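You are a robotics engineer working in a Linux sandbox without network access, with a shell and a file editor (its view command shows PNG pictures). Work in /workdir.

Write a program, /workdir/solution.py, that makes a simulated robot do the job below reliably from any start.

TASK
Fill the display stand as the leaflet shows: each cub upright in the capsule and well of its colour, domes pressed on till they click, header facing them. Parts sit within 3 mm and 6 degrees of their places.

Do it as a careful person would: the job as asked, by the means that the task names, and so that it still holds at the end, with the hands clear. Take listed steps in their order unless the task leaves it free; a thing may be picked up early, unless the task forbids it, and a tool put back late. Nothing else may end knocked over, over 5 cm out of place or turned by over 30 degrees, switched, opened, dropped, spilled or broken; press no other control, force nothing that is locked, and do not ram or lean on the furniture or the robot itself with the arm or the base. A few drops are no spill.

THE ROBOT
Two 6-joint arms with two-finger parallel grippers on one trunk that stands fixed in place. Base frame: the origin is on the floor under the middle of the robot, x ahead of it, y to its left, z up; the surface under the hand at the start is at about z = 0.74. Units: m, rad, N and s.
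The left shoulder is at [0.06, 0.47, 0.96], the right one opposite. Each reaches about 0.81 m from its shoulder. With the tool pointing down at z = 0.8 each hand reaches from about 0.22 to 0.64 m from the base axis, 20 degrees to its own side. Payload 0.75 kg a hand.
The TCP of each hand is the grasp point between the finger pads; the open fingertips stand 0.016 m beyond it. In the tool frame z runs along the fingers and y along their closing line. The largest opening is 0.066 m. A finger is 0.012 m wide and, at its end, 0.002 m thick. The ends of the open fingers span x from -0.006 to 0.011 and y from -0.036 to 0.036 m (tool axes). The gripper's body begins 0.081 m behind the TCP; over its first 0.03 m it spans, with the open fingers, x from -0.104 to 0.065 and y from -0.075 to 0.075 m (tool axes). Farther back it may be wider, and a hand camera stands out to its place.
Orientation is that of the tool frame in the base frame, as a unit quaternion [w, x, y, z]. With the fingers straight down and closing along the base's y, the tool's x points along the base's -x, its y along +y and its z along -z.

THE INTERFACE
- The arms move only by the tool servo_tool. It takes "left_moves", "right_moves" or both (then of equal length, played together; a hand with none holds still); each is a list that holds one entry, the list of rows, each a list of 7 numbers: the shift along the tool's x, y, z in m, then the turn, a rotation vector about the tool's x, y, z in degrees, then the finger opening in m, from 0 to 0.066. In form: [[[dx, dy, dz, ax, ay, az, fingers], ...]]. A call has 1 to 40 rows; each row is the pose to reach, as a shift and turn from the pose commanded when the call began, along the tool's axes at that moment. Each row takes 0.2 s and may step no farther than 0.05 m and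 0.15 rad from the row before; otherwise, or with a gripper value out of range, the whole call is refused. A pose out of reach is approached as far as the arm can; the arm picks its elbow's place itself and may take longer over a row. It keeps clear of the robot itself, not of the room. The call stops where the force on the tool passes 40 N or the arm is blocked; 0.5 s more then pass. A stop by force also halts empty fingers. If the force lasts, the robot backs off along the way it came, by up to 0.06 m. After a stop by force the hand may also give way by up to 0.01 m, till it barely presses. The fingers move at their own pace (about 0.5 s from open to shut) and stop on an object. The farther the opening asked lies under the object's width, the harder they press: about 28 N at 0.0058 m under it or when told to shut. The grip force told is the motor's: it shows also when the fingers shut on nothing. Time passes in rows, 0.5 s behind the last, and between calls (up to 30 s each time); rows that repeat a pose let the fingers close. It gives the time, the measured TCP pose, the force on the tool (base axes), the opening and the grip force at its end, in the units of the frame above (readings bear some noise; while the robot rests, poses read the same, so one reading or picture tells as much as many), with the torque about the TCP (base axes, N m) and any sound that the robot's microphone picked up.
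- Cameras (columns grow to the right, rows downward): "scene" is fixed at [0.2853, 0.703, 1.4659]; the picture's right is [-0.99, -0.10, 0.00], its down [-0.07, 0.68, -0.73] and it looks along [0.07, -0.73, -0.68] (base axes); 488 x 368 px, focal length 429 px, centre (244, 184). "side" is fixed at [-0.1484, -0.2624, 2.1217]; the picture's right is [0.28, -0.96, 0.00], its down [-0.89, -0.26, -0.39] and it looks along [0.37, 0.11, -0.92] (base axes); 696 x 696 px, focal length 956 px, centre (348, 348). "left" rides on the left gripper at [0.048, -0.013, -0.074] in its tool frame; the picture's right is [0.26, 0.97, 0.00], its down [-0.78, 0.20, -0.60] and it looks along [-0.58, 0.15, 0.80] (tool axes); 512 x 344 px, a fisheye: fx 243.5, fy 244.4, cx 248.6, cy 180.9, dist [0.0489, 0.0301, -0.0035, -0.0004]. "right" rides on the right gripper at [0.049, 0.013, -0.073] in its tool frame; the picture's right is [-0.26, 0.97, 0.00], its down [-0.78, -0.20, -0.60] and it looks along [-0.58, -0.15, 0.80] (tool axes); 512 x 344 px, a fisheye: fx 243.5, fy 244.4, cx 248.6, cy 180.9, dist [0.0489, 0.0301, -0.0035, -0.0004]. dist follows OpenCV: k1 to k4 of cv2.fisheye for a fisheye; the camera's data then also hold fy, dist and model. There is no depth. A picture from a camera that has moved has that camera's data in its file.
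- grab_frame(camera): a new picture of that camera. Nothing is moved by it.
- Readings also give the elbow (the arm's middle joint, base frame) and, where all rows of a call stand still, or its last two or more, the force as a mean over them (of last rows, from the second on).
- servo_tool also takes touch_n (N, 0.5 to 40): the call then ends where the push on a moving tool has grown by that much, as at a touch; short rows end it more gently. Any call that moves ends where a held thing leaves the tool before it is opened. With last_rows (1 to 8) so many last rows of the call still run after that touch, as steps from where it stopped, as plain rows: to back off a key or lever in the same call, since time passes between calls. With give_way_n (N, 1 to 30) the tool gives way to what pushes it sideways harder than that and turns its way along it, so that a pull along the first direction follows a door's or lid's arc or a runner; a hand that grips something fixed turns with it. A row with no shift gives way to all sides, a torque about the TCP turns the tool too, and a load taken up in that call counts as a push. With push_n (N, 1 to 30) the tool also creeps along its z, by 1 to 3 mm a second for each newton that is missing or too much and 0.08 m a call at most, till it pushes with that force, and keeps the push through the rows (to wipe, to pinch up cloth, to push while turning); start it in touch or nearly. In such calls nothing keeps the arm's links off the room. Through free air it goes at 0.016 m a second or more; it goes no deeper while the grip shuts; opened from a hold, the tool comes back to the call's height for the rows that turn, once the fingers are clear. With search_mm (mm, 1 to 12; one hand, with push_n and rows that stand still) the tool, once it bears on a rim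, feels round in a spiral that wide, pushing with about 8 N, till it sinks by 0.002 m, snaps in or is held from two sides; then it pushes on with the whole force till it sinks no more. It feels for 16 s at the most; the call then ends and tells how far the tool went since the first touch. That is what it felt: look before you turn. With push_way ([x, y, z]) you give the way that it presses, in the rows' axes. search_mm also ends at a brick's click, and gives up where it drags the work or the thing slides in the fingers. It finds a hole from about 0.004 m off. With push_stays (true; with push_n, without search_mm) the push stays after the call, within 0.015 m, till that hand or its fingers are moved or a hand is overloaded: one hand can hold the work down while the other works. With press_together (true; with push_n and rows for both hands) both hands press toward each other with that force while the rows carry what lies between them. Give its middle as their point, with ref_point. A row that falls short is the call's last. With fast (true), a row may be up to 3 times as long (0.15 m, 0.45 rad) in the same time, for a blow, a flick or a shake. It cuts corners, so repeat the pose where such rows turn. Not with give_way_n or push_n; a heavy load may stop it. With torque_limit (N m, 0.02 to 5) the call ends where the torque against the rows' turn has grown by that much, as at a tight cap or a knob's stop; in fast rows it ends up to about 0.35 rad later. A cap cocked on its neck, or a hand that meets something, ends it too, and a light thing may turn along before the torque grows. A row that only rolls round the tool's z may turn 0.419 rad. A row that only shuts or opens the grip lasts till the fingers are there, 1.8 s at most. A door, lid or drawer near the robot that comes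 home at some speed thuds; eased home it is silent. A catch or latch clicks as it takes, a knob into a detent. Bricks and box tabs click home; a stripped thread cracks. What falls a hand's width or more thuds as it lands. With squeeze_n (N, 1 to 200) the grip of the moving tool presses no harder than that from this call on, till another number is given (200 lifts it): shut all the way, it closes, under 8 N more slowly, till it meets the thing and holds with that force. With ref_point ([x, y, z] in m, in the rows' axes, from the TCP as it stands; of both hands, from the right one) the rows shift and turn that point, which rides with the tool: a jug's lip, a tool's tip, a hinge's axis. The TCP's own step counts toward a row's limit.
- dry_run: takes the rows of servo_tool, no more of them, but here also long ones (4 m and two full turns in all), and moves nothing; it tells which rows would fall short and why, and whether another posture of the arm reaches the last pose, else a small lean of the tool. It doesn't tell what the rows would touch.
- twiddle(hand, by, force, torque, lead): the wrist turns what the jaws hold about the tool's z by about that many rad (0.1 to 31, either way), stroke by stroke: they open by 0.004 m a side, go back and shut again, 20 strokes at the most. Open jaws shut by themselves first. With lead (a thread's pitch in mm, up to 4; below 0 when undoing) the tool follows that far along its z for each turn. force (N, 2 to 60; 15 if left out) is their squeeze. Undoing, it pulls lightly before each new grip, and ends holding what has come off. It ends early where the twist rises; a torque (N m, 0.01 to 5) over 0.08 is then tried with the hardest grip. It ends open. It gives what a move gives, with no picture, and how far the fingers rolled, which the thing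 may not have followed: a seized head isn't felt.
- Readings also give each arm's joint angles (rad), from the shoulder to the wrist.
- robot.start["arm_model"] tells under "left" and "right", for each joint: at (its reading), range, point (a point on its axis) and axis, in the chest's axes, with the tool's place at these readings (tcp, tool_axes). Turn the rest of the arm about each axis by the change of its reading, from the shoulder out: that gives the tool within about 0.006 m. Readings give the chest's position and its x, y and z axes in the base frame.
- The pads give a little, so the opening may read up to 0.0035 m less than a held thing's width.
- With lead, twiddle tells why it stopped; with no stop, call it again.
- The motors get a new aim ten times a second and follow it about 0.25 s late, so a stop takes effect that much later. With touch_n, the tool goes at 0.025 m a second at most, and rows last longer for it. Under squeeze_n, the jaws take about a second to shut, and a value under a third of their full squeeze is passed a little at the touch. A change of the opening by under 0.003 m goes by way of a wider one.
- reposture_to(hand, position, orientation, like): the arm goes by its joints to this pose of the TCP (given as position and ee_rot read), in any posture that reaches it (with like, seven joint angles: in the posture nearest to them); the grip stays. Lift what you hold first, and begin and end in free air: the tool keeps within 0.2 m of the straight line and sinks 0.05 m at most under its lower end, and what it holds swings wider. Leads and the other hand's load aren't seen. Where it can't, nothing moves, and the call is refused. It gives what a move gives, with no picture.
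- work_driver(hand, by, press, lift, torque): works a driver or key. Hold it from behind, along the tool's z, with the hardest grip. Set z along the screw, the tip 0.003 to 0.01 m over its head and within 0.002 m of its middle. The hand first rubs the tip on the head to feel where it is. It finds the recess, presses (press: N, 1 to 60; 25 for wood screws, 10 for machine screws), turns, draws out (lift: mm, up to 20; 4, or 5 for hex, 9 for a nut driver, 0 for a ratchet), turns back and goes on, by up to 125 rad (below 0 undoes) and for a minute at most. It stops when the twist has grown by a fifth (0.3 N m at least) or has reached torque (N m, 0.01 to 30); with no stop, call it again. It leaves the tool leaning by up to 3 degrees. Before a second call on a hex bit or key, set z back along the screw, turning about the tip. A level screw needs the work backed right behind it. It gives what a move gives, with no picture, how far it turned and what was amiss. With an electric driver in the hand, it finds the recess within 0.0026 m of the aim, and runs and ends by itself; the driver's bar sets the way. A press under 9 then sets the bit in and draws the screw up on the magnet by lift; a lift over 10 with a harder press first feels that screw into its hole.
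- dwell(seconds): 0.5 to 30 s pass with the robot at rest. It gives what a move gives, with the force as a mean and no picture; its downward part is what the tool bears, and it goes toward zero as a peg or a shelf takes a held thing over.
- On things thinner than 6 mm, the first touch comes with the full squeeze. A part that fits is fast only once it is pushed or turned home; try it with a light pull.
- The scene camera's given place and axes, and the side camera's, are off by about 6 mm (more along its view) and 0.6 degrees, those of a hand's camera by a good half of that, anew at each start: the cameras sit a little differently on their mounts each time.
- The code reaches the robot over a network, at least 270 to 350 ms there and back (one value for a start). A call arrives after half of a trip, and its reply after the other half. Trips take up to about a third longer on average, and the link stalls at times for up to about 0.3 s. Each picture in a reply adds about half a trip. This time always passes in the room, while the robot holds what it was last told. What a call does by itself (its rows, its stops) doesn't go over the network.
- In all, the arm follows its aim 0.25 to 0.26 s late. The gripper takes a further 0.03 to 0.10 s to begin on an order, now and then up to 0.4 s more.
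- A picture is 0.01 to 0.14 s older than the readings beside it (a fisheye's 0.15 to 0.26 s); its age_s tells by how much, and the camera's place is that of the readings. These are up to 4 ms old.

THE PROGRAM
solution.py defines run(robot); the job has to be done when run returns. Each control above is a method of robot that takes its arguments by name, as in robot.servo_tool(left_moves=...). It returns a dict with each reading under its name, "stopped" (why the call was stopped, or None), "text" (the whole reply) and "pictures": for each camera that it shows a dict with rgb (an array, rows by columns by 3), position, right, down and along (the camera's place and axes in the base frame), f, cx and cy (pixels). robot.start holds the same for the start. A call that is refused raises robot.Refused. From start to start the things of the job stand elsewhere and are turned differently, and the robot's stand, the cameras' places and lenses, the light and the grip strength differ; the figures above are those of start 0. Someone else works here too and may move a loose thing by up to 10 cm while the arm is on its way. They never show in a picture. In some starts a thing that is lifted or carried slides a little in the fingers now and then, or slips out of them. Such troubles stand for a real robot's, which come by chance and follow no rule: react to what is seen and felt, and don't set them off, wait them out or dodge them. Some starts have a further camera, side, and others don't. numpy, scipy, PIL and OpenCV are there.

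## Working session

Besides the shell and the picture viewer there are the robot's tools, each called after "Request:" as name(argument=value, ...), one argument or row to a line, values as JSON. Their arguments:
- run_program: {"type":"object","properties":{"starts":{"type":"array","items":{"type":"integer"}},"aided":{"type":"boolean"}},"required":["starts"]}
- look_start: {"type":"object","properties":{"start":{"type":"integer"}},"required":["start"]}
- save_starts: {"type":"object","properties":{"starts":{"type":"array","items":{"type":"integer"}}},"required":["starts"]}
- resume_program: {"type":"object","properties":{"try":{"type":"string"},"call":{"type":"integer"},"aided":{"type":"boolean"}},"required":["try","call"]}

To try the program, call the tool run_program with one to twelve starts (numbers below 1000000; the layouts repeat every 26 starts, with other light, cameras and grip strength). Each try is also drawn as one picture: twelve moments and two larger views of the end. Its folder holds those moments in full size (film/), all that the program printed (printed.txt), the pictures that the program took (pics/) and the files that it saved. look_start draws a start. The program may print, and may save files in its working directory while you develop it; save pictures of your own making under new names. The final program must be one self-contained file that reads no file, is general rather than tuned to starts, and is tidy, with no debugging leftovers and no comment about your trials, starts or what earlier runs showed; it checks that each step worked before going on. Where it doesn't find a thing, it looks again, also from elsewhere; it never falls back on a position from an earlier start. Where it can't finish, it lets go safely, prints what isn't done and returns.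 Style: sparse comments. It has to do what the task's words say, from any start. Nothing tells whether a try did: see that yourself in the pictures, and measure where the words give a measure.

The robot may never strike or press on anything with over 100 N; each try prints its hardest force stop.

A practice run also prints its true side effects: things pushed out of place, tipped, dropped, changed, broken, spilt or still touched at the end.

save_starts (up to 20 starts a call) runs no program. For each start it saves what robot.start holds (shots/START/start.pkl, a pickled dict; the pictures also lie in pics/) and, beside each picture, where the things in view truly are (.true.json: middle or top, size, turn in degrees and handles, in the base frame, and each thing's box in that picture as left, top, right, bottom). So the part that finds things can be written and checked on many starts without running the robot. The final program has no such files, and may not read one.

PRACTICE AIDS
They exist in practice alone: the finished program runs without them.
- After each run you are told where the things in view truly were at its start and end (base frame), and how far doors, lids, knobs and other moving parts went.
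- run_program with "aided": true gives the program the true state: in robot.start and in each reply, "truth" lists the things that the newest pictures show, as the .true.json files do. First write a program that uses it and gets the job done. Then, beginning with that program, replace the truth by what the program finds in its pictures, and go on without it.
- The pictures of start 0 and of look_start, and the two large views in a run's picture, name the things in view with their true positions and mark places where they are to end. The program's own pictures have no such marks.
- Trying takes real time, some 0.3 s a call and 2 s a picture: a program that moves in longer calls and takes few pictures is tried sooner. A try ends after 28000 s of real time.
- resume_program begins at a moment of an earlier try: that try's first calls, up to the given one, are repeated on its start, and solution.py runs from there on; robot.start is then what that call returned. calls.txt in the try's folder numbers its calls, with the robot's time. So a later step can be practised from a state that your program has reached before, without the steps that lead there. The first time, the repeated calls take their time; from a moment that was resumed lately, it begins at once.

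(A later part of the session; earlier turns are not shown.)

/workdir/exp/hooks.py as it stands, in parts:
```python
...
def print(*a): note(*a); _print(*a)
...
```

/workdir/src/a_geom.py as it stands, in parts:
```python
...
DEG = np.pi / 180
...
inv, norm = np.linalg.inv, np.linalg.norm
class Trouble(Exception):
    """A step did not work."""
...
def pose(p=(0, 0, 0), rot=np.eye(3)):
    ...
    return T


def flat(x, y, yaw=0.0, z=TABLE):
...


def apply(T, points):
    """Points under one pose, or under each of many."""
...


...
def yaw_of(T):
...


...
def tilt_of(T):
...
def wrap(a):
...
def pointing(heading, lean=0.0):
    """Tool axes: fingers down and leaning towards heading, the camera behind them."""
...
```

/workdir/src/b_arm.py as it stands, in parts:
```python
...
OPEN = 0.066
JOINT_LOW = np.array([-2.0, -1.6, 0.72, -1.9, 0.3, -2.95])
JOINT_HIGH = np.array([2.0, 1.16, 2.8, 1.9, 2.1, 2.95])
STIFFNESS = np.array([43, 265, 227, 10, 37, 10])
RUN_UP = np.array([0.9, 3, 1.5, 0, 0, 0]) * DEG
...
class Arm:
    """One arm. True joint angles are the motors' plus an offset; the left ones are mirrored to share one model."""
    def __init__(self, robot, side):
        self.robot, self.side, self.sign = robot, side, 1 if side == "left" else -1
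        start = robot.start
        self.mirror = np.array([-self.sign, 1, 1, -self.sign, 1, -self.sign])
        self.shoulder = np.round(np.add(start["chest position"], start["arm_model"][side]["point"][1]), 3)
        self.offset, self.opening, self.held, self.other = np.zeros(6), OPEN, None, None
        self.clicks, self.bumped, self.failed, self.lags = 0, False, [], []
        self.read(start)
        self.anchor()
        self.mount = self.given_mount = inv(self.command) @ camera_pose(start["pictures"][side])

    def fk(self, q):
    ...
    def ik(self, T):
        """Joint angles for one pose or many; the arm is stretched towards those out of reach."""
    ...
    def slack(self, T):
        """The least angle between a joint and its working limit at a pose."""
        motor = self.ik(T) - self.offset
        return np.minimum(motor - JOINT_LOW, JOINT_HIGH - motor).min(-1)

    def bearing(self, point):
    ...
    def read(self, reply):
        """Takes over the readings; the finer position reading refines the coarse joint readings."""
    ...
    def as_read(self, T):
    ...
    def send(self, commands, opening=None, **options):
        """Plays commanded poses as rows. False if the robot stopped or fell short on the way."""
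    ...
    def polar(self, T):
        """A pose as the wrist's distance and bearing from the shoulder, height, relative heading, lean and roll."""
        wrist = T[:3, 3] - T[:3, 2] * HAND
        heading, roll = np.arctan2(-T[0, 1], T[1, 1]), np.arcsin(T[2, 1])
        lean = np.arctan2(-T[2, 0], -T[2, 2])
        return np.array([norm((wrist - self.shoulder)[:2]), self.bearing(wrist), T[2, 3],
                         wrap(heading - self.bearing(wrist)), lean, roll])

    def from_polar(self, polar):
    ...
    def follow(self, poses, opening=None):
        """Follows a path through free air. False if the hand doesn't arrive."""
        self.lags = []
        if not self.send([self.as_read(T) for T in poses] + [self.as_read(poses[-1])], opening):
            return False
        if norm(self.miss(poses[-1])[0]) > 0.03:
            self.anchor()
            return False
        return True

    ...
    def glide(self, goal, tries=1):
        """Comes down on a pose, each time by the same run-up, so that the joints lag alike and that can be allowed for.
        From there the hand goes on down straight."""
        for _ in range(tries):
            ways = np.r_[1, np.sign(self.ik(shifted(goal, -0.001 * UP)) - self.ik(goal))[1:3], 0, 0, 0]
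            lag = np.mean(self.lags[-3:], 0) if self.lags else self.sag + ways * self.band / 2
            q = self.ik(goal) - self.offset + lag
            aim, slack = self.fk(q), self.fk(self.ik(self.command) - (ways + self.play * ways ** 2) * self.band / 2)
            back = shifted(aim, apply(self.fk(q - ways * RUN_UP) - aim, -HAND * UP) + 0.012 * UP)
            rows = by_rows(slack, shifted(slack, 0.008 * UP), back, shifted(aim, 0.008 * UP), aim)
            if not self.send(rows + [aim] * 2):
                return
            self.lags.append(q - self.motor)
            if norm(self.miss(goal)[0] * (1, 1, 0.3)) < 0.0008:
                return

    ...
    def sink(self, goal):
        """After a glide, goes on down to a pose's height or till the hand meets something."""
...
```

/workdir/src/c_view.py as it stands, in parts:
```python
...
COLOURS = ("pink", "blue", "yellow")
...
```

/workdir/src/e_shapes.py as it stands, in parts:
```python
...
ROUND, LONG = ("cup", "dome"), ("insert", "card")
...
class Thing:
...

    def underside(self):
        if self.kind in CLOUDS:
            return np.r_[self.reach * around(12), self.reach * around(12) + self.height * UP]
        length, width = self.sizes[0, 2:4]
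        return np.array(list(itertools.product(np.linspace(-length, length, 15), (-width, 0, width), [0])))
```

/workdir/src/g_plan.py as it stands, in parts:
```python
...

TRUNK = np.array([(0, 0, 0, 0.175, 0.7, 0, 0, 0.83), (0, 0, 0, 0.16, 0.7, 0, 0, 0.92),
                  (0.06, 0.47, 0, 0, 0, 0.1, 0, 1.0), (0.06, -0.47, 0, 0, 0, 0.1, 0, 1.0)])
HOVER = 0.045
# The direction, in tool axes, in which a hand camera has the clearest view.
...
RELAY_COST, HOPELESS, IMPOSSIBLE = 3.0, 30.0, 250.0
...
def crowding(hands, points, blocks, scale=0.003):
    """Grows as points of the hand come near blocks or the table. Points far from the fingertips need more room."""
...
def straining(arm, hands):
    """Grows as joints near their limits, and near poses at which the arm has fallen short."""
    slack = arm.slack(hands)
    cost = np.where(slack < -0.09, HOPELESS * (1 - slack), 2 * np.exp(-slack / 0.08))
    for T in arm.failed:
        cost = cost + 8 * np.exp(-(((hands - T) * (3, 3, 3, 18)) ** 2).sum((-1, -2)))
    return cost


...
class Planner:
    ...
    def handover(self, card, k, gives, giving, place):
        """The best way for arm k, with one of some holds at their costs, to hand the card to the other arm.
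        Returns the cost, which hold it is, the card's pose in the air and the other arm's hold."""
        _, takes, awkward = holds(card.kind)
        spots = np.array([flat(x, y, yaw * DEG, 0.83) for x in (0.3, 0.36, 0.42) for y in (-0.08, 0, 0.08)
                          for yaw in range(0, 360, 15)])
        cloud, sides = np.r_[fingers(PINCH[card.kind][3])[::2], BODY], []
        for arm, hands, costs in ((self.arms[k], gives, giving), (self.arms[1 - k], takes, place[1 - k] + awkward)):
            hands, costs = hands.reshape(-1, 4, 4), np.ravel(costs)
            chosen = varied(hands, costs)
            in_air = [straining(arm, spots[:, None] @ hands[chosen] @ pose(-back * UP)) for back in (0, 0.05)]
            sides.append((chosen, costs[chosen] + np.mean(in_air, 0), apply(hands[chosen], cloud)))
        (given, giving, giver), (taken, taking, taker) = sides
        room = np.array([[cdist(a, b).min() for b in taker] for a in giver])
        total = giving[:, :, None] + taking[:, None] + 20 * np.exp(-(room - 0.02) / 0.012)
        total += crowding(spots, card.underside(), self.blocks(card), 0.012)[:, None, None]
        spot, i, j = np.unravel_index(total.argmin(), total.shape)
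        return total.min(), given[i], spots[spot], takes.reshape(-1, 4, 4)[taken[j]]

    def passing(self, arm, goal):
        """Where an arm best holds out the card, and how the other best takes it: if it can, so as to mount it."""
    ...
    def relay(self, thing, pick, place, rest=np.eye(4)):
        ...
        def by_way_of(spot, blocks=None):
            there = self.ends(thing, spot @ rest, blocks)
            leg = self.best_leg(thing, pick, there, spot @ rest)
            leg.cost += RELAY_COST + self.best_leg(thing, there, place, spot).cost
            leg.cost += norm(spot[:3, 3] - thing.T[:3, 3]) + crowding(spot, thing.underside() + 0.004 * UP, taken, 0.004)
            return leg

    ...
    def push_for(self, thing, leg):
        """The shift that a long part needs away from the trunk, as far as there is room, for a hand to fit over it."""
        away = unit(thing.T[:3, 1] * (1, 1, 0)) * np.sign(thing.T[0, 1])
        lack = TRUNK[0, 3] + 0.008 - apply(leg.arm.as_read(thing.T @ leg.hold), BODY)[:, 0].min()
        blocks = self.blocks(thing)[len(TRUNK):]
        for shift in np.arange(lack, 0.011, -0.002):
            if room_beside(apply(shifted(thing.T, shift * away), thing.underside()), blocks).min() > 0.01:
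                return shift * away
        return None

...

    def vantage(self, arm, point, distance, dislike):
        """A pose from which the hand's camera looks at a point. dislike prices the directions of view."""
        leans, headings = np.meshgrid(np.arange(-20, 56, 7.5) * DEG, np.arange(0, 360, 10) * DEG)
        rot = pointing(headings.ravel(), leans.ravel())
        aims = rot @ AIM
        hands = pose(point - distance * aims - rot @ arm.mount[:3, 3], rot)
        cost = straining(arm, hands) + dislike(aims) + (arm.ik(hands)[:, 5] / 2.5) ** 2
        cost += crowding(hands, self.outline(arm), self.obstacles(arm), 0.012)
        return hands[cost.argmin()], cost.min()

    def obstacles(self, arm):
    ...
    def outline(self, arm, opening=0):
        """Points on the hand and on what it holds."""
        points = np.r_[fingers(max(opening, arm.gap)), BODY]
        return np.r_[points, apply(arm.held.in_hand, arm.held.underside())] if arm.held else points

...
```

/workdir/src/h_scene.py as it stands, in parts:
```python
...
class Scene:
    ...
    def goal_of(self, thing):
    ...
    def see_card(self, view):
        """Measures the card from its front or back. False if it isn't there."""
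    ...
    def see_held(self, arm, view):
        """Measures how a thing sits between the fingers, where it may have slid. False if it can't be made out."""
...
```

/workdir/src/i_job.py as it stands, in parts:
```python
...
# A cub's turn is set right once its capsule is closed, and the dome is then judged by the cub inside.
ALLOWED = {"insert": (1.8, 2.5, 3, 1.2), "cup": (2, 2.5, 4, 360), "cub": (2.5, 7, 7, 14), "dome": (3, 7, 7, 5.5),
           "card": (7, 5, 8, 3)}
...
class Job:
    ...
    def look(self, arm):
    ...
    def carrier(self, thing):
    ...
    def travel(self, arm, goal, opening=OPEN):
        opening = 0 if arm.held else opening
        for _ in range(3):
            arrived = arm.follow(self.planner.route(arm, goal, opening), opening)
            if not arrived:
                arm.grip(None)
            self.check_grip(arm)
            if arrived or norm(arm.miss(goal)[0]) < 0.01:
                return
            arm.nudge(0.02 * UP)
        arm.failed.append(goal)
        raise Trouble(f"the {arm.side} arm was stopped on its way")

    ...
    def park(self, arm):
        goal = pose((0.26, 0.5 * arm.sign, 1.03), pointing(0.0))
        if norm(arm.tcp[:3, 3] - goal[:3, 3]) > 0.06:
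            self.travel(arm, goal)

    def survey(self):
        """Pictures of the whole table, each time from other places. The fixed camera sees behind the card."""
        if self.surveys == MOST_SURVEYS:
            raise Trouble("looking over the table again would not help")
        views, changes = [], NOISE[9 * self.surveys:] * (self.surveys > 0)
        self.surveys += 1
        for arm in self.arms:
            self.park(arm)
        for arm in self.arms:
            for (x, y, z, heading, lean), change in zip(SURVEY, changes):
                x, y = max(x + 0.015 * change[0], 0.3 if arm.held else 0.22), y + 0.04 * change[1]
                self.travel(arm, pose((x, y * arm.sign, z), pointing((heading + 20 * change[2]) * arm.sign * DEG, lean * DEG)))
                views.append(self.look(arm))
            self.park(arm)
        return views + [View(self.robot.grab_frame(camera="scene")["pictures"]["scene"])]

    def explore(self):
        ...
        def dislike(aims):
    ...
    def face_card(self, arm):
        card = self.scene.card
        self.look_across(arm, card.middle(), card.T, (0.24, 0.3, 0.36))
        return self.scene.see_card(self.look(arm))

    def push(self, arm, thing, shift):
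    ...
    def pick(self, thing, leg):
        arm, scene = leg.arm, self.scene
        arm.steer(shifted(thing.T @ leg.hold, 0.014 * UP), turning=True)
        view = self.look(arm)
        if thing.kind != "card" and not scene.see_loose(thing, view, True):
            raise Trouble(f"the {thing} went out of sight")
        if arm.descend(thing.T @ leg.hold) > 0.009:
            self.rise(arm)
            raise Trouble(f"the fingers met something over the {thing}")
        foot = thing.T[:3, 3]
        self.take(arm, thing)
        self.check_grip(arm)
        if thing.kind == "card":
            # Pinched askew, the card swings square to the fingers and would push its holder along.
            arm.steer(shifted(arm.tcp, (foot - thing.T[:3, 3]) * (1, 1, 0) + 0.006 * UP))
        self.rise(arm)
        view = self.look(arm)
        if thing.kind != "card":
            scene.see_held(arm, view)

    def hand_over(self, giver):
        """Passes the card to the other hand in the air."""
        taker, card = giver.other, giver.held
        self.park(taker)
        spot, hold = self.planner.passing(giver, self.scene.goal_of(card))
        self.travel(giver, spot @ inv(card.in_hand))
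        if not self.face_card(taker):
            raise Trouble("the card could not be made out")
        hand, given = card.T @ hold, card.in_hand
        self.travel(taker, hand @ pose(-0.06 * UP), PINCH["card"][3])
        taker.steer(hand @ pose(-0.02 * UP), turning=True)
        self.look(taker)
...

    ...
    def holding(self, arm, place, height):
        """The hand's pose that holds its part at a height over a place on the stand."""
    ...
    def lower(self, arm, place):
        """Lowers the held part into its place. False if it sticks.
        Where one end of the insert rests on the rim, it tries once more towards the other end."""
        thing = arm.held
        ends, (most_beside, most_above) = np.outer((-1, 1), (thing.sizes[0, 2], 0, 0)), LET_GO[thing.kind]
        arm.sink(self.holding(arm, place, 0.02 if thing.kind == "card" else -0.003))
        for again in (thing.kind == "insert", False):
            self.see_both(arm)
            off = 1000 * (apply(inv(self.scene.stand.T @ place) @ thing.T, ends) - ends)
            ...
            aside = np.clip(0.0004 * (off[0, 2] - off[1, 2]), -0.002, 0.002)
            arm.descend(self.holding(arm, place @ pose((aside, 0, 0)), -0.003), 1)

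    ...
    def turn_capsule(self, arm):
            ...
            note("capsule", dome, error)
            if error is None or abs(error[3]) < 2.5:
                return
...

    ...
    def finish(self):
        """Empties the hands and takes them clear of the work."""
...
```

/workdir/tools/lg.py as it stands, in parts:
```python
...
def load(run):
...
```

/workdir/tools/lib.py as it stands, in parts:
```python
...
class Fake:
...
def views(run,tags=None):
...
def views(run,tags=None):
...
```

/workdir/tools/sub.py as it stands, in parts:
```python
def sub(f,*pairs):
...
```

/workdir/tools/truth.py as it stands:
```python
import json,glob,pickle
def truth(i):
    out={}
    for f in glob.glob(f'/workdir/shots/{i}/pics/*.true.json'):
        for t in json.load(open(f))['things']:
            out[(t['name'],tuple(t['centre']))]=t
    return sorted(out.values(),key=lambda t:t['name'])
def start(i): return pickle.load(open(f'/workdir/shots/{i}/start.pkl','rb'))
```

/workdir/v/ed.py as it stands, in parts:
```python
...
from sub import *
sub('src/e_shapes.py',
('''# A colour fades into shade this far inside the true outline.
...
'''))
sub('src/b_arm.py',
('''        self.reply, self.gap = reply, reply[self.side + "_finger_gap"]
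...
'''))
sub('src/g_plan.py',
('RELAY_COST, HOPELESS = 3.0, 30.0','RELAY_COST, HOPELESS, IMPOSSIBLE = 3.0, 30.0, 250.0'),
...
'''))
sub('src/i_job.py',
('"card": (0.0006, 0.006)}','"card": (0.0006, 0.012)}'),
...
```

```bash
cd /workdir && export OMP_NUM_THREADS=1; python tools/flow.py 034_start9 400 2000 | cut -c1-2500; cat tools/cards.py | head -5
```

```text
400 l:take 401 l:pick 402 l:rise 405 l:travel 406 r:travel 409 r:hand_over 412 r:take 413 l:hand_over 415 l:travel 416 r:travel 417 l:travel 421 r:glide 428 r:sink 432 r:put_in 433 r:glide 449 r:sink 453 r:put_in 454 r:glide 463 r:sink 467 r:put_in 468 r:glide 474 r:sink 478 r:put_in 478 "the card would not go into its seat" 479 r:rise 481 l:travel 482 r:travel 483 l:travel 487 r:glide 498 r:sink 502 r:put_in 503 r:glide 510 r:sink 514 r:put_in 515 r:glide 530 r:sink 534 r:put_in 535 r:glide 543 r:sink 547 r:put_in 547 "the card would not go into its seat" 548 r:rise 550 l:travel 551 r:travel 552 l:travel 556 r:glide 563 r:sink 566 r:slide_home 568 "slid [0.7 0.  0.4 0. ]" 569 r:release 570 r:rise 573 "placed card [0.6 0.  0.8 0. ]" 574 l:travel 575 r:travel 575 "done"
# cards.py RUN from to: the card against its place, true and believed: along, across at both ends, height at both ends (mm), lean
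exec(open('/workdir/tools/lib.py').read())
L=load(sys.argv[1]); a,b=map(int,sys.argv[2:4]); S=Scene(); P=[e for e in L if e['k']=='pic' and a<=e['n']<=b and e['tag']=='see_both']
get=lambda e,n:([t for t in e['truth'] or [] if t['name']==n]+[None])[0]
J={}
```

```bash
cd /workdir && export OMP_NUM_THREADS=1; cat > /tmp/a.py <<'E'
exec(open('/workdir/tools/lib.py').read())
for run in ('034_start13','034_start9','034_start16','034_start11'):
  L=load(run)
  for c in COLOURS:
    last={}; out=[]; prev=None; on=False
    for e in L:
        if e['k']=='note' and e['text'].startswith('placed %s dome'%c): on=True
        if e['k']=='pic':
            T={t['name']:t for t in e['truth'] or []}; last.update(T); n=e['n']
        if on:
            y=(round(wrap((last[c+' cub']['yaw']-last['display stand']['yaw'])*DEG)/DEG),last[c+' cub']['tilt'])
            if y!=prev: out.append('%d:%d,t%d'%(n,*y)); prev=y
    print(run,c,' '.join(out))
E
python /tmp/a.py;  python tools/cards.py 034_start9 418 570 | cut -c1-150
```

```text
034_start13 pink 304:-2,t0 308:-4,t0
034_start13 blue 334:-2,t0
034_start13 yellow 360:-2,t0
034_start9 pink 334:-3,t0
034_start9 blue 364:2,t0 430:1,t0 512:2,t0 532:1,t0
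034_start9 yellow 391:1,t0 430:0,t0
034_start16 pink 301:-1,t0 407:0,t0
034_start16 blue 334:0,t0 358:-1,t0 407:0,t0
034_start16 yellow 364:-2,t0 407:-1,t0
034_start11 pink 305:1,t0 377:2,t0
034_start11 blue 348:0,t0
034_start11 yellow 381:0,t0
418 follow  x  4.0 y -3.2 -5.0 z 83.6 83.2 mid y -4.8 z 83.4 lean -0.7 | true x  2.6 y -4.0 z 82.0 t0 y0 
422 glide   x  1.6 y  0.8  1.9 z 48.0 50.2 mid y  2.2 z 49.1 lean  0.9 | true x -0.3 y  2.0 z 49.0 t1 y1 
426 glide   x  0.9 y -0.2  1.3 z 36.6 36.5 mid y  0.4 z 36.5 lean -0.2 | true x -0.4 y -1.0 z 38.0 t0 y1 
430 sink    x -0.4 y -1.4  2.3 z 28.5 24.2 mid y -0.4 z 26.3 lean -0.9 | true x -0.8 y -1.0 z 26.0 t1 y0 
434 glide   x  1.1 y  1.5 -2.2 z 37.7 39.9 mid y  0.7 z 38.8 lean  1.1 | true x -0.7 y  0.0 z 39.0 t1 y-1 
439 glide   x  0.4 y  1.2  2.5 z 38.6 38.0 mid y  1.0 z 38.2 lean -0.8 | true x -0.7 y  1.0 z 38.0 t1 y0 
444 glide   x -0.1 y -0.6 -1.1 z 38.5 39.7 mid y -0.2 z 39.1 lean  0.7 | true x -0.8 y -1.0 z 39.0 t1 y0 
447 glide   x -0.1 y -0.0  2.0 z 38.7 37.0 mid y  0.1 z 37.9 lean -0.9 | true x -0.7 y  0.0 z 38.0 t1 y0 
451 sink    x -1.7 y  0.1  1.4 z 29.7 25.3 mid y  0.1 z 27.5 lean -0.6 | true x -0.8 y -1.0 z 27.0 t1 y0 
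457 glide   x  1.9 y  0.5 -1.3 z 38.0 39.0 mid y -0.5 z 38.5 lean -0.0 | true x  1.2 y -1.0 z 38.0 t0 y0 
461 glide   x  0.4 y -0.0 -0.8 z 36.9 37.5 mid y  0.2 z 37.2 lean  0.6 | true x  0.2 y -1.0 z 37.0 t0 y0 
465 sink    x  0.0 y -0.6  2.2 z 27.3 23.8 mid y  0.6 z 25.6 lean -0.2 | true x  0.8 y -1.0 z 25.0 t1 y0 
469 glide   x  0.1 y  2.7 -0.7 z 37.9 37.9 mid y  1.0 z 37.9 lean  0.0 | true x -0.1 y  0.1 z 38.0 t0 y-1 
472 glide   x -0.0 y -0.3  1.5 z 39.7 38.1 mid y -0.0 z 38.9 lean -0.6 | true x -0.2 y -0.9 z 39.0 t0 y0 
476 sink    x -0.8 y -1.0  1.9 z 28.2 23.2 mid y -0.1 z 25.7 lean -0.5 | true x -0.2 y -0.9 z 26.0 t1 y0 
484 follow  x  3.2 y  1.5 -2.1 z 66.6 68.1 mid y  1.2 z 67.3 lean  1.5 | true x  2.9 y -0.1 z 67.0 t1 y-1 
488 glide   x  2.2 y  0.5  0.5 z 46.6 47.3 mid y  0.5 z 47.0 lean  0.0 | true x  1.9 y -0.0 z 47.0 t0 y0 
492 glide   x  0.4 y  1.6  2.0 z 37.5 37.5 mid y  1.7 z 37.5 lean -0.1 | true x -0.1 y  1.1 z 37.0 t0 y0 
496 glide   x  0.4 y  0.5 -0.0 z 37.0 38.2 mid y  0.5 z 37.6 lean  0.2 | true x -0.1 y  0.1 z 38.0 t0 y0 
500 sink    x -1.7 y  0.8  2.8 z 29.7 24.6 mid y  1.3 z 27.1 lean -0.6 | true x -2.1 y  0.2 z 27.0 t1 y0 
504 glide   x  0.0 y  2.6 -1.5 z 37.8 39.1 mid y  0.7 z 38.4 lean  0.2 | true x -1.2 y -0.9 z 39.0 t1 y-1 
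508 glide   x -0.1 y  0.3 -0.2 z 38.3 38.4 mid y  0.3 z 38.3 lean  0.2 | true x -1.2 y -0.9 z 38.0 t0 y0 
512 sink    x -0.8 y -0.5  2.5 z 28.1 24.5 mid y  0.5 z 26.3 lean -0.5 | true x -1.2 y -0.9 z 26.0 t1 y0 
518 glide   x  2.1 y  1.3 -2.1 z 33.5 36.4 mid y  0.3 z 35.0 lean  0.7 | true x -0.2 y -0.9 z 35.0 t1 y-1 
523 glide   x  0.3 y  0.4  1.8 z 40.5 39.3 mid y  0.4 z 39.9 lean -0.8 | true x -0.2 y -0.9 z 40.0 t1 y1 
528 glide   x -0.4 y  0.7  0.8 z 37.7 38.5 mid y  0.6 z 38.1 lean -0.2 | true x -2.1 y  0.2 z 38.0 t0 y0 
532 sink    x -1.0 y -0.0  2.3 z 28.6 24.4 mid y  0.8 z 26.5 lean -0.4 | true x -0.5 y  0.1 z 26.0 t1 y-1 
536 glide   x  0.2 y  2.0 -2.3 z 36.4 37.2 mid y  0.3 z 36.8 lean  0.5 | true x -0.6 y -0.9 z 37.0 t0 y-2 
541 glide   x -0.1 y -0.6  0.3 z 36.4 37.9 mid y -0.4 z 37.1 lean -0.3 | true x -0.6 y -0.9 z 37.0 t1 y0 
545 sink    x -0.5 y -1.7  1.2 z 28.2 25.8 mid y -0.9 z 27.0 lean -0.6 | true x -0.6 y -1.9 z 27.0 t1 y0 
553 follow  x  2.8 y -0.6 -2.9 z 65.3 68.3 mid y -0.0 z 66.7 lean  1.8 | true x  2.4 y -1.1 z 66.0 t2 y-1 
557 glide   x  3.1 y  1.6  1.2 z 44.2 45.4 mid y  1.2 z 44.8 lean -0.2 | true x  2.6 y  0.9 z 45.0 t1 y0 
561 glide   x  1.1 y  0.5  0.2 z 39.0 38.9 mid y  0.5 z 39.0 lean  0.1 | true x  0.5 y  0.1 z 39.0 t0 y0 
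564 nudge   x  0.0 y -0.5  0.0 z 19.3 19.3 mid y  0.1 z 19.3 lean  0.4 | true x  0.4 y -0.9 z 20.0 t0 y0 
```

```bash
cd /workdir && export OMP_NUM_THREADS=1; python tools/calls.py 034_start9 459 477 | cut -c1-150; python tools/calls.py 034_start9 559 567 | cut -c1-150; python tools/ims.py 034_start9 465,466 2 1 plain; cat > /tmp/a.py <<'E'
exec(open('/workdir/tools/lib.py').read())
L=load('034_start9'); A=Arm(Fake(L[0]['start']),'right')
for e in L:
    if e['k']=='pic' and e['n'] in(461,465,561,564):
        H=A.fk(e['q']+e['off']); C=e['state'][11][2]; ih=inv(H)@C
        print(e['n'],e['h'],np.round(H[:3,3],3),np.round(A.polar(H)/(1,DEG,1,DEG,DEG,DEG),2),'pinch in card',np.round(inv(ih)[:3,3],3),e['q'],yaw_of(e['state'][0][2])/DEG)
E
python /tmp/a.py
```

```text
459 r glide    0.0   0.0   0.0 |   0.0   0.0   0.0 | cmd  -4.4   2.7  -4.7 | gap 1.4 F 3 0 3  
460 r glide   -0.6   1.1  -0.1 |   0.0   0.3   0.0 | cmd  -3.7   1.9  -4.4 | gap 1.4 F 2 -0 3  
463 r nudge    1.5   1.2 -13.3 |   0.4  -0.1   0.0 | cmd  -5.8   1.8  -8.8 | gap 1.4 F 0 -1 6  
464 r unload   1.9   1.1 -13.5 |   0.6  -0.4   0.2 | cmd   0.3   0.6   7.8 | gap 1.4 F 12 4 -1  
467 r steer    3.2   2.0   1.7 |   0.2   0.4   0.5 | cmd   4.1  -0.7  17.3 | gap 1.4 F -2 1 -6  
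468 r glide    0.1   2.7   0.7 |  -0.3  -0.2  -0.4 | cmd  -4.3   2.1  -5.0 | gap 1.4 F 2 -0 3  
471 r glide    0.8   2.7   1.2 |  -0.1  -0.4   0.7 | cmd  -4.1   2.2  -5.1 | gap 1.4 F 1 0 3  
474 r nudge    1.4   2.7 -14.1 |   0.4  -0.7   0.6 | cmd  -4.7   2.2  -9.0 | gap 1.4 F 0 -2 6  
475 r unload   1.2   2.4 -14.1 |   0.4  -0.6   0.6 | cmd   0.4   1.1   7.0 | gap 1.4 F 2 1 -1  
559 r glide    0.0   0.0   0.0 |   0.0   0.0   0.0 | cmd  -5.0   2.1  -4.8 | gap 1.4 F 3 0 3  
560 r glide   -0.7  -0.9  -0.9 |  -0.1   0.4  -0.2 | cmd  -4.6   2.7  -4.8 | gap 1.4 F 1 0 3  
563 r nudge   -1.1  -0.5 -20.0 |  -0.1   0.3  -0.2 | cmd  -4.2   2.3  -5.0 | gap 1.4 F 4 -0 4  
566 r grip    -2.5  -0.6 -22.6 |  -0.2   0.7  -0.1 | cmd  -2.8   2.4  -2.4 | gap 8.6 F -10 -5 2  
461 right [ 0.55  -0.116  0.873] [   0.54   24.54    0.87 -112.92  -40.08    0.13] pinch in card [ 0.093 -0.     0.085] [0.413 0.815 1.081 0.796 1.038 1.693] -87.97797598320048
465 right [ 0.552 -0.116  0.86 ] [   0.54   24.37    0.86 -112.5   -40.7     0.78] pinch in card [ 0.093 -0.     0.086] [0.41  0.837 1.09  0.82  1.01  1.649] -88.01408332235296
561 right [ 0.556 -0.109  0.875] [   0.55   25.19    0.87 -111.97  -38.63    0.34] pinch in card [0.093 0.    0.086] [0.425 0.859 0.979 0.749 1.091 1.733] -86.48639760706351
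564 right [ 0.555 -0.109  0.856] [   0.55   25.24    0.86 -111.87  -38.76    0.36] pinch in card [ 0.093 -0.     0.086] [0.426 0.883 1.    0.766 1.058 1.698] -86.56317010797329
```

View /workdir/v/a.png

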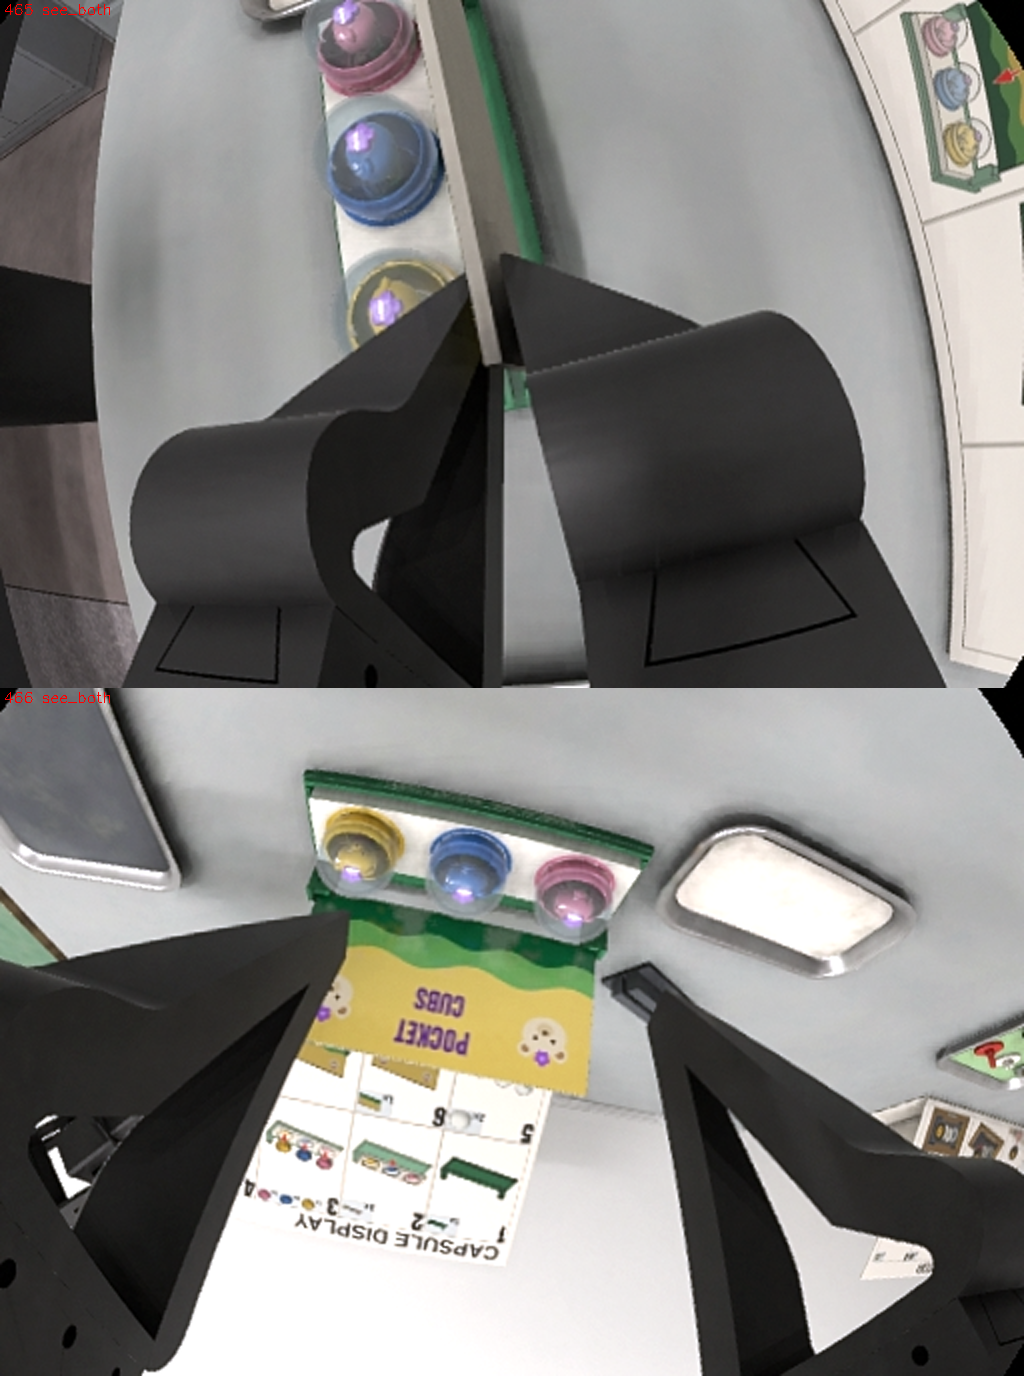

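```bash
cd /workdir && cp -r src src_ctx9 && cat exp/e14.py exp/e11.py tools/sub.py tools/mk.sh build.sh; cat tools/mock.py
```

```text
def work(robot):
    job=Job(robot)
    try:
        job.explore()
        for k in range(3):
            job.mount(job.scene.card); job.observer=None
            for arm in job.arms: job.rise(arm,0.02)
    except Trouble as t: print(t)
    job.finish()
def run(robot): logged(work,robot)
_run=run
def run(robot): logged(_run,robot)
def sub(f,*pairs):
    s=open(f).read()
    for a,b in pairs:
        assert s.count(a)==1,(f,a,s.count(a))
        s=s.replace(a,b)
    open(f,'w').write(s)
def between(f,a,b,new):
    s=open(f).read(); i=s.index(a); j=s.index(b,i) if b else len(s)
    open(f,'w').write(s[:i]+new+s[j:])
#!/bin/bash
# mk.sh layouts: mock on two cores
export OMP_NUM_THREADS=1; cd /workdir; a=(); b=(); k=0
for i in "$@"; do if ((k++%2)); then b+=($i); else a+=($i); fi; done
python3 tools/mock.py "${a[@]}" > v/o1.txt 2>&1 & python3 tools/mock.py "${b[@]}" > v/o2.txt 2>&1; wait; cat v/o1.txt v/o2.txt | grep -v '^done$' | uniq -c | cut -c6-260
#!/bin/bash
# usage: build.sh [extra files appended]
cd /workdir; cat src/*.py "$@" > solution.py
# mock.py layouts...: runs the job on a perfect kinematic robot with true poses in place of pictures
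exec(open('/workdir/tools/lib.py').read())
exec(open('/workdir/exp/truth_things.py').read())
import time,traceback,os,copy
def note(*a): pass
class Refused(Exception): pass
def full_truth(i):
    T=truth(i); names={t['name'] for t in T}
    for f in glob.glob('/workdir/runs/*_start*/log.pkl'):
        r=f.split('/')[-2]
        if int(r[:3])>=12 and int(r.split('start')[1])%26==i%26 and not {'leaflet','cub tray','capsule tray'}<=names:
            for t in alltruth(r):
                if t['name'] not in names: T.append(t); names.add(t['name'])
    return T
class Mock:
    Refused=Refused
    def __init__(s,i):
        s.start=start(i); s.arms={h:Arm(s,h) for h in('left','right')}; s.gap={h:OPEN for h in s.arms}; s.held={h:None for h in s.arms}; s.n=0; s.rows=0; s.worst={}
        f='/workdir/v/truth%d.pkl'%i
        if not os.path.exists(f): pickle.dump(full_truth(i),open(f,'wb'))
        s.tt=pickle.load(open(f,'rb')); s.world=things_from(s.tt)
        for t in s.world:
            if t.kind=='cub' and [u for u in s.tt if u['name']==str(t)][0]['tilt']>45: t.T=t.resting(rz(yaw_of(t.T))@rx(-83*DEG),TABLE)
    def grab_frame(s,camera): s.n+=1; return {'pictures':{camera:None}}
    def servo_tool(s,**k):
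        s.n+=1; text=''; heard=None
        for h,a in s.arms.items():
            if h+'_moves' not in k: continue
            rows=np.array(k[h+'_moves'][0]); T0=a.command; s.rows+=len(rows)
            d=np.diff(np.r_[np.zeros((1,7)),rows],axis=0)
            assert len(rows)<=40 and norm(d[:,:3],axis=1).max()<=.05 and norm(d[:,3:6],axis=1).max()<=8.6
            for r in rows:
                a.command=T0@twist(np.r_[r[:3],r[3:6]*DEG]); a.motor=a.ik(a.command)
                if norm((a.fk(a.motor)-a.command)[:3,3])>.004: text='out of reach'
                (os.environ.get('SL') and a.slack(a.command)<-.1 and print('slack',h,[f.name for f in traceback.extract_stack()][-7:-2],a.motor.round(1))); s.worst['slack']=min(s.worst.get('slack',9),float(a.slack(a.command)))
                if s.held[h]: s.held[h][0].T=a.command@s.held[h][1]
            if text: a.command=a.fk(a.motor)
            o=rows[-1,6]
            if s.held[h] and o>s.gap[h]:
                t=s.held[h][0]; s.held[h]=None; t.T=shifted(t.T,(0.003 if t.lowest(t.T)>TABLE+.002 else TABLE-t.lowest(t.T))*UP)
            if not s.held[h]:
                s.gap[h]=o
                for t in s.world:
                    if t.kind in PINCH and o==0:
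                        p=apply(inv(t.T)@a.command,(0.003,0,0.012))-PINCH[t.kind][0]*UP
                        if t.kind in('card','insert'): p[0]=max(abs(p[0])-.1,0)
                        if norm(p)<.008: s.held={k:None if v and v[0] is t else v for k,v in s.held.items()}; s.held[h]=(t,squared(inv(a.command)@t.T) if t.kind=='card' else inv(a.command)@t.T); s.gap[h]=PINCH[t.kind][2]-.001; break
            if s.held[h] and s.held[h][0].kind=='dome' and any(c.kind=='cup' and norm((c.T-s.held[h][0].T)[:3,3])<.018 for c in s.world): heard='snap'
        o={'stopped':None,'text':text,'heard':heard}
        for h,a in s.arms.items():
            o.update({h+'_joint angles':np.insert(a.motor*a.mirror,2,0),h+'_position':a.fk(a.motor)[:3,3],h+'_finger_gap':s.gap[h],h+'_force':[0,0,0]})
        return o
    def true(s,th):
        same=[t for t in s.world if t.kind==th.kind and t.colour in('',th.colour)]
        if th.T is None:
            same=[t for t in same if not any(o.kind==th.kind and o.T is not None and norm((o.T-t.T)[:2,3])<.01 for o in s.job.scene.things)]
            return same[0] if same else None
        return min(same,key=lambda t:norm((t.T-th.T)[:3,3]))
class DummyView:
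    def __init__(s,p,arm=None,white=None): s.white=None; s.arm=arm; s.pose=arm and arm.tcp@arm.mount
View=DummyView; find_mount=lambda *a:None; calibrate=lambda *a:None; Scene.ends_fit=lambda s,v:True
EDGES={3:.28,4:.28,22:.28,9:.28,17:.28,25:.18,16:.18,1:.18}
class Chart:
    def __init__(s,v): pass
    def near_edge(s): return EDGES.get(i%26,.28 if min(t['centre'][0] for t in R.tt)>.3 else .23)
Arm.band=property(lambda s:np.full(6,1e-5))
Arm.command_for=lambda s,w,rot:pose(s.command[:3]@s.tip-rot@s.tip[:3]+w,rot)
def find(s,chart,things,near=None):
    for t in things: t.T=None
    for t in things:
        w=R.true(t); t.T=None if w is None else w.T.copy()
Scene.error_of=lambda s,t,v:np.zeros(4)
Scene.see_against_display=lambda s,t,v,w:(setattr(t,'T',R.true(t).T.copy()),True)[1]
def measure(s,things,views,weights,poses=None,span=0):
    T=R.true(things[0]).T.copy()
    if things[0].kind in ROUND: T=pose(T[:3,3],things[0].T[:3,:3])
    if things[0].mounted: T=things[0].T
    return T,0.9
Scene.find=find; Scene.measure=measure
_init=Job.__init__
def init(s,r): r.job=s; _init(s,r)
Job.__init__=init
_nl=Planner.next_leg
def nl(s,t,*a):
    leg=_nl(s,t,*a); R.legs.append('%s%s%s%.0f'%(t.colour[:1],t.kind[:3],leg.arm.side[0].upper(),leg.cost)); R.__dict__.setdefault('notes',[]).extend(['%.0f/%.0f'%(np.degrees(np.arctan2(-leg.hold[2,0],-leg.hold[2,2])),np.degrees(np.arcsin(abs(leg.hold[0,1]))))]*(t.kind=='cub'))
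    if leg.cost>10 and os.environ.get('WHY'):
        pick,place=(s.ends(t,T,s.blocks(t,T)) for T in (t.T,a[0])); H=t.T@leg.hold; bl=s.blocks(t,t.T)
        near=sorted((room_beside(t.middle(),o.blocks()).min(),str(o)) for o in s.scene.things if o is not t and o.T is not None)[:2]
        print('  %s at %s pick %.0f place %.0f | lean %.0f slack %.2f strain %.0f fing %.0f body %.0f'%(t,t.middle().round(3),pick.min(),place.min(),np.degrees(np.arctan2(-leg.hold[2,0],-leg.hold[2,2])),leg.arm.slack(shifted(H,.054*UP)),straining(leg.arm,shifted(H,.054*UP)),crowding(H[None],fingers(PINCH[t.kind][3]),bl)[0],crowding(H[None],BODY,bl)[0]),' '.join('%s %.0f'%(n,d*1000) for d,n in near))
    return leg
Planner.next_leg=nl
if os.path.exists('/workdir/tools/mock_more.py'): exec(open('/workdir/tools/mock_more.py').read())
for i in [int(a) for a in sys.argv[1:]]:
    R=Mock(i); R.legs=[]; t=time.time()
    try: (globals().get('run') or work)(R)
    except Exception: print('\n'.join(l for l in traceback.format_exc().split('\n') if not l.startswith('    '))[-300:])
    print(i,'n',R.n,'slack %.2f'%R.worst['slack'],' '.join(l for l in R.legs if not l[-1] in '0123' or l[-2].isdigit()),'legs',len(R.legs),'%.0fs'%(time.time()-t),*R.__dict__.get('notes',[]))
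```

```bash
cd /workdir && cat > /tmp/p.py <<'E'
import sys; sys.path.insert(0,'/workdir/tools')
from sub import *
sub('src/b_arm.py',
('''JOINT_LOW = np.array([-2.0, -1.6, 0.72, -1.9, 0.3, -2.95])
JOINT_HIGH = np.array([2.0, 1.16, 2.8, 1.9, 2.1, 2.95])
''','''# The joints' working limits, and how far they may be passed in need.
JOINT_LOW = np.array([-2.0, -1.6, 0.72, -1.9, 0.3, -2.95])
JOINT_HIGH = np.array([2.0, 1.16, 2.8, 1.9, 2.1, 2.95])
RESERVE = np.array([0.09, 0.04, 0.09, 0.09, 0.06, 0.03])
'''),
('''        """The least angle between a joint and its working limit at a pose."""
        motor = self.ik(T) - self.offset
        return np.minimum(motor - JOINT_LOW, JOINT_HIGH - motor).min(-1)
''','''        """How far the joints are from their working limits at a pose; -1 where one has used up its reserve."""
        motor = self.ik(T) - self.offset
        slack = np.minimum(motor - JOINT_LOW, JOINT_HIGH - motor)
        return (slack / np.where(slack < 0, RESERVE, RESERVE.max())).min(-1)
'''),
('''        lean = np.arctan2(-T[2, 0], -T[2, 2])
        return np.array([norm((wrist - self.shoulder)[:2]), self.bearing(wrist), T[2, 3],
                         wrap(heading - self.bearing(wrist)), lean, roll])
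''','''        lean, spin = np.arctan2(-T[2, 0], -T[2, 2]), self.ik(T)[5]
        return np.array([norm((wrist - self.shoulder)[:2]), self.bearing(wrist), T[2, 3],
                         wrap(heading - self.bearing(wrist) + spin) - spin, lean, roll])
'''),
('''        """Follows a path through free air. False if the hand doesn't arrive."""
        self.lags = []
        if not self.send([self.as_read(T) for T in poses] + [self.as_read(poses[-1])], opening):
''','''        """Follows a path through free air as far as the joints allow. False if the hand doesn't arrive."""
        self.lags, angles = [], np.clip(self.ik(poses) - self.offset, *self.stops)
        if not self.send(self.fk(np.r_[angles, angles[-1:]]), opening):
'''),
('''        self.offset, self.opening,''','''        self.stops = (np.delete(start["arm_model"][side]["range"], 2, 0) + (0.01, -0.01)).T
        self.offset, self.opening,'''),
('''            if not self.send(rows + [aim] * 2):
                return
''','''            if not self.send(rows + [aim] * 2):
                self.failed.append(goal)
                raise Trouble(f"the {self.side} arm fell short of the {self.held}'s seat")
'''))
sub('src/g_plan.py',
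('''    cost = np.where(slack < -0.09, HOPELESS * (1 - slack), 2 * np.exp(-slack / 0.08))
''','''    cost = np.where(slack < -1, HOPELESS * (1 - 0.07 * slack), 2 * np.exp(-1.12 * np.maximum(slack, -1)))
'''),
('''TRUNK = np.array([(0, 0, 0, 0.175, 0.7, 0, 0, 0.83), (0, 0, 0, 0.16, 0.7, 0, 0, 0.92),
                  (0.06, 0.47, 0, 0, 0, 0.1, 0, 1.0), (0.06, -0.47, 0, 0, 0, 0.1, 0, 1.0)])
''','''TRUNK = np.array([(0, 0, 0, 0.175, 0.7, 0, 0, 0.83), (0, 0, 0, 0.16, 0.7, 0, 0, 0.92)]
                 + [(0.06, y, 0, 0, 0, radius, 0, top) for y in (-0.47, 0.47) for radius, top in ((0.1, 1.0), (0.06, 1.1))])
'''),
('''    def vantage(self, arm, point, distance, dislike):''','''    def nearness(self, arm, hands):
        """Grows as the hand, or what it holds, comes near anything at poses in free air."""
        return crowding(hands, self.outline(arm), self.obstacles(arm), 0.012)

    def parking(self, arm):
        """Where a hand waits beside the work, with what it holds upright."""
        if not arm.held:
            return pose((0.26, 0.5 * arm.sign, 1.03), pointing(0.0))
        spots = np.array([flat(x, 0.5 * arm.sign, yaw * DEG, 0.93) for x in (0.28, 0.34, 0.4) for yaw in range(0, 360, 15)])
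        hands = spots @ inv(arm.held.in_hand)
        return hands[np.argmin(straining(arm, hands) + self.nearness(arm, hands) + 5 * spots[:, 0, 3]
                               + 0.1 * np.abs(arm.ik(hands)[:, 5] - arm.motor[5]))]

    def vantage(self, arm, point, distance, dislike):'''),
('''        cost = straining(arm, hands) + dislike(aims) + (arm.ik(hands)[:, 5] / 2.5) ** 2
        cost += crowding(hands, self.outline(arm), self.obstacles(arm), 0.012)
''','''        cost = straining(arm, hands) + self.nearness(arm, hands) + dislike(aims) + (arm.ik(hands)[:, 5] / 2.5) ** 2
'''),
('''apply(arm.held.in_hand, arm.held.underside())] if''','''apply(arm.held.in_hand, arm.held.hull())] if'''),
('card.underside()','card.hull()'),('crowding(spot, thing.underside()','crowding(spot, thing.hull()'),('away), thing.underside())','away), thing.hull())'))
sub('src/e_shapes.py',('def underside(self):','def hull(self):'),
('''        return np.array(list(itertools.product(np.linspace(-length, length, 15), (-width, 0, width), [0])))''',
'''        return np.array([(x, y, 0) for x in np.linspace(-length, length, 15) for y in (-width, 0, width)]
                        + [(x, 0, self.height) for x in (-length, 0, length)])'''))
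sub('src/i_job.py',
('''        goal = pose((0.26, 0.5 * arm.sign, 1.03), pointing(0.0))
''','''        goal = self.planner.parking(arm)
'''),
('''                x, y = max(x + 0.015 * change[0], 0.3 if arm.held else 0.22), y + 0.04 * change[1]
                self.travel(arm, pose((x, y * arm.sign, z), pointing((heading + 20 * change[2]) * arm.sign * DEG, lean * DEG)))
                views.append(self.look(arm))
''','''                x, y = max(x + 0.015 * change[0], 0.3 if arm.held else 0.22), y + 0.04 * change[1]
                hand = pose((x, y * arm.sign, z), pointing((heading + 20 * change[2]) * arm.sign * DEG, lean * DEG))
                if not arm.held or self.planner.nearness(arm, hand) < 2:
                    self.travel(arm, hand)
                    views.append(self.look(arm))
'''),
('''        return self.scene.see_card(self.look(arm))
''','''        view = self.look(arm)
        if self.carrier(card):
            self.scene.see_held(self.carrier(card), view)
        return self.scene.see_card(view)
'''),
('''        self.park(taker)
        spot, hold = self.planner.passing(giver, self.scene.goal_of(card))
        self.travel(giver, spot @ inv(card.in_hand))
        if not self.face_card(taker):
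            raise Trouble("the card could not be made out")
''','''        for _ in range(3):
            self.park(taker)
            spot, hold = self.planner.passing(giver, self.scene.goal_of(card))
            self.travel(giver, spot @ inv(card.in_hand))
            if not self.face_card(taker):
                raise Trouble("the card could not be made out")
            if tilt_of(card.T) < 6 * DEG:
                break
'''),
('''        Where one end of the insert rests on the rim, it tries once more towards the other end."""''',
'''        Where one end of a long part is held up, it tries once more towards the other end."""'''),
('''        arm.sink(self.holding(arm, place, 0.02 if thing.kind == "card" else -0.003))
        for again in (thing.kind == "insert", False):
''','''        height = 0.02 if thing.kind == "card" else -0.003
        arm.sink(self.holding(arm, place, height))
        for again in (thing.kind in LONG, False):
'''),
('''pose((aside, 0, 0)), -0.003), 1)''','''pose((aside, 0, 0)), height), 1)'''),
('''abs(error[3]) < 2.5:''','''abs(error[3]) < 1.5:'''),
('"dome": (3, 7, 7, 5.5)','"dome": (3, 7, 7, 4)'),
('''    try:
        job.finish()
    except (Trouble, robot.Refused) as trouble:
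        print(trouble)
''','''    for _ in range(3):
        try:
            job.finish()
            break
        except (Trouble, robot.Refused) as trouble:
            print(trouble)
'''))
E
python /tmp/p.py; grep -n "underside\|\.slack(" src/*.py; sed -i 's/a.slack(a.command)<-.1 /a.slack(a.command)<-1.1 /' tools/mock.py; time tools/mk.sh $(seq 0 25)
```

```text
src/f_find.py:114:    return view.clear(view.project(apply(thing.T, thing.underside()))).mean()
src/g_plan.py:58:    slack = arm.slack(hands)
src/h_scene.py:16:# Heights of the seats over the insert's underside.
 1 0 n 411 slack 0.98 bcubL4 ycubL23 ycubL7 legs 15 24s -22/0 -22/0 -22/0 -22/0 75/90 -30/90 -30/0
 1 2 n 345 slack 0.94 ycubL4 legs 12 15s -22/0 -38/0 -22/0 -30/0
 1 4 n 399 slack 0.94 pcupR4 pcubL11 bdomR5 ydomR4 carL7 passl99 legs 15 17s 15/50 -15/0 -22/0
 1 6 n 372 slack 1.18 pcupR4 pdomR4 legs 13 11s -22/0 -22/0 -22/0
 1 8 n 374 slack 0.12 bcubL13 pdomR4 legs 13 13s -22/0 -22/50 -22/0 -22/0
 1 10 n 376 slack -0.32 pcupR4 ycubL4 legs 13 16s 7/0 -30/0 -22/0 -22/0
 1 12 n 350 slack -0.11 ycubL37 legs 12 12s 15/0 -38/0 -30/60 -15/0
 1 14 n 385 slack -0.02 insL9 insR5 pcubR4 bcubL10 legs 14 20s -22/0 -22/0 -38/80 -30/0 -22/0
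 1 16 n 364 slack 0.26 insR315 pushr179 bcubL4 carL5 passl99 legs 14 16s -22/0 -38/90 -15/0
 1 18 n 338 slack -0.39 insR8 pushr119 bcubR5 legs 13 13s -38/0 -30/40 -30/0
 1 20 n 392 slack -0.14 pcubL7 ycubL4 carL18 passl99 legs 14 19s -30/90 -22/0 -30/0 -22/0 -22/0
 1 22 n 456 slack -0.52 insR6 ycupR6 pcubL5 bcubL5 ycubL209 carL27 ycubL35 passl99 ycubL4 pdomR6 passr99 ydomR14 ydomL10 passl99 legs 19 27s -38/80 -38/80 53/80 60/80 -38/90
 1 24 n 363 slack 1.67 pcubR6 ycubL5 legs 13 14s -30/90 -22/0 -30/0 15/0 -22/0
 1 1 n 326 slack 0.68  legs 11 13s -22/0 -22/0 -22/0
 1 3 n 367 slack 0.28 insL5 legs 13 13s -22/0 -22/0 -30/0 -30/0
 1 5 n 358 slack 0.07 insL5 bcubL4 ycubL4 carL10 passl99 legs 13 17s 7/0 -30/80 -30/80
 1 7 n 367 slack -0.40 carL6 passl99 legs 13 17s -22/0 -22/0 -22/0 -30/10
 8 no hand can get at the pink cub
 1 the pink cub could not be put in place
 1 not done: pink cub, blue cub, yellow cub, pink dome, blue dome, yellow dome, card
 1 9 n 177 slack -0.31 pcubR278 carL27 pcubR281 pcubR281 pcubR281 pcubR281 pcubR281 pcubR281 pcubR281 pcubR281 legs 14 19s 53/20 53/20 53/20 53/20 53/20 53/20 53/20 53/20 53/20
 1 11 n 336 slack -0.32 bcubL5 ycubL5 legs 11 17s -30/90 -30/50 -30/80
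 1 13 n 375 slack 0.09 pcubL7 pcubL4 carL5 passl99 legs 13 18s -22/0 -38/10 -30/0 -22/0
 1 15 n 329 slack 1.28 bcubL4 legs 11 14s -22/0 -30/80 -22/0
 1 17 n 457 slack -0.83 pcubL667 carL17 pcubL20 passl99 pcubR6 passr99 bcubL10 passl99 bcubL4 ycubL4 pdomR6 passr99 legs 19 28s 60/40 -45/30 -22/0 -22/0 -45/10 -30/0 -30/0
 1 19 n 343 slack 0.04 pcubL11 bcubL7 legs 12 12s 38/50 15/0 -22/0 23/0
 1 21 n 345 slack -0.88 ycubL4 ydomR8 legs 12 12s -30/0 -38/0 -15/0 -22/0
 1 23 n 344 slack -0.81 bcupR4 ydomL97 legs 12 12s -22/90 -30/0 -15/0
 1 25 n 339 slack 1.67 insR934 pushr309 ycubL4 legs 13 14s -22/90 -15/90 -22/10
real	3m36.369s
user	6m42.124s
sys	0m17.480s
```

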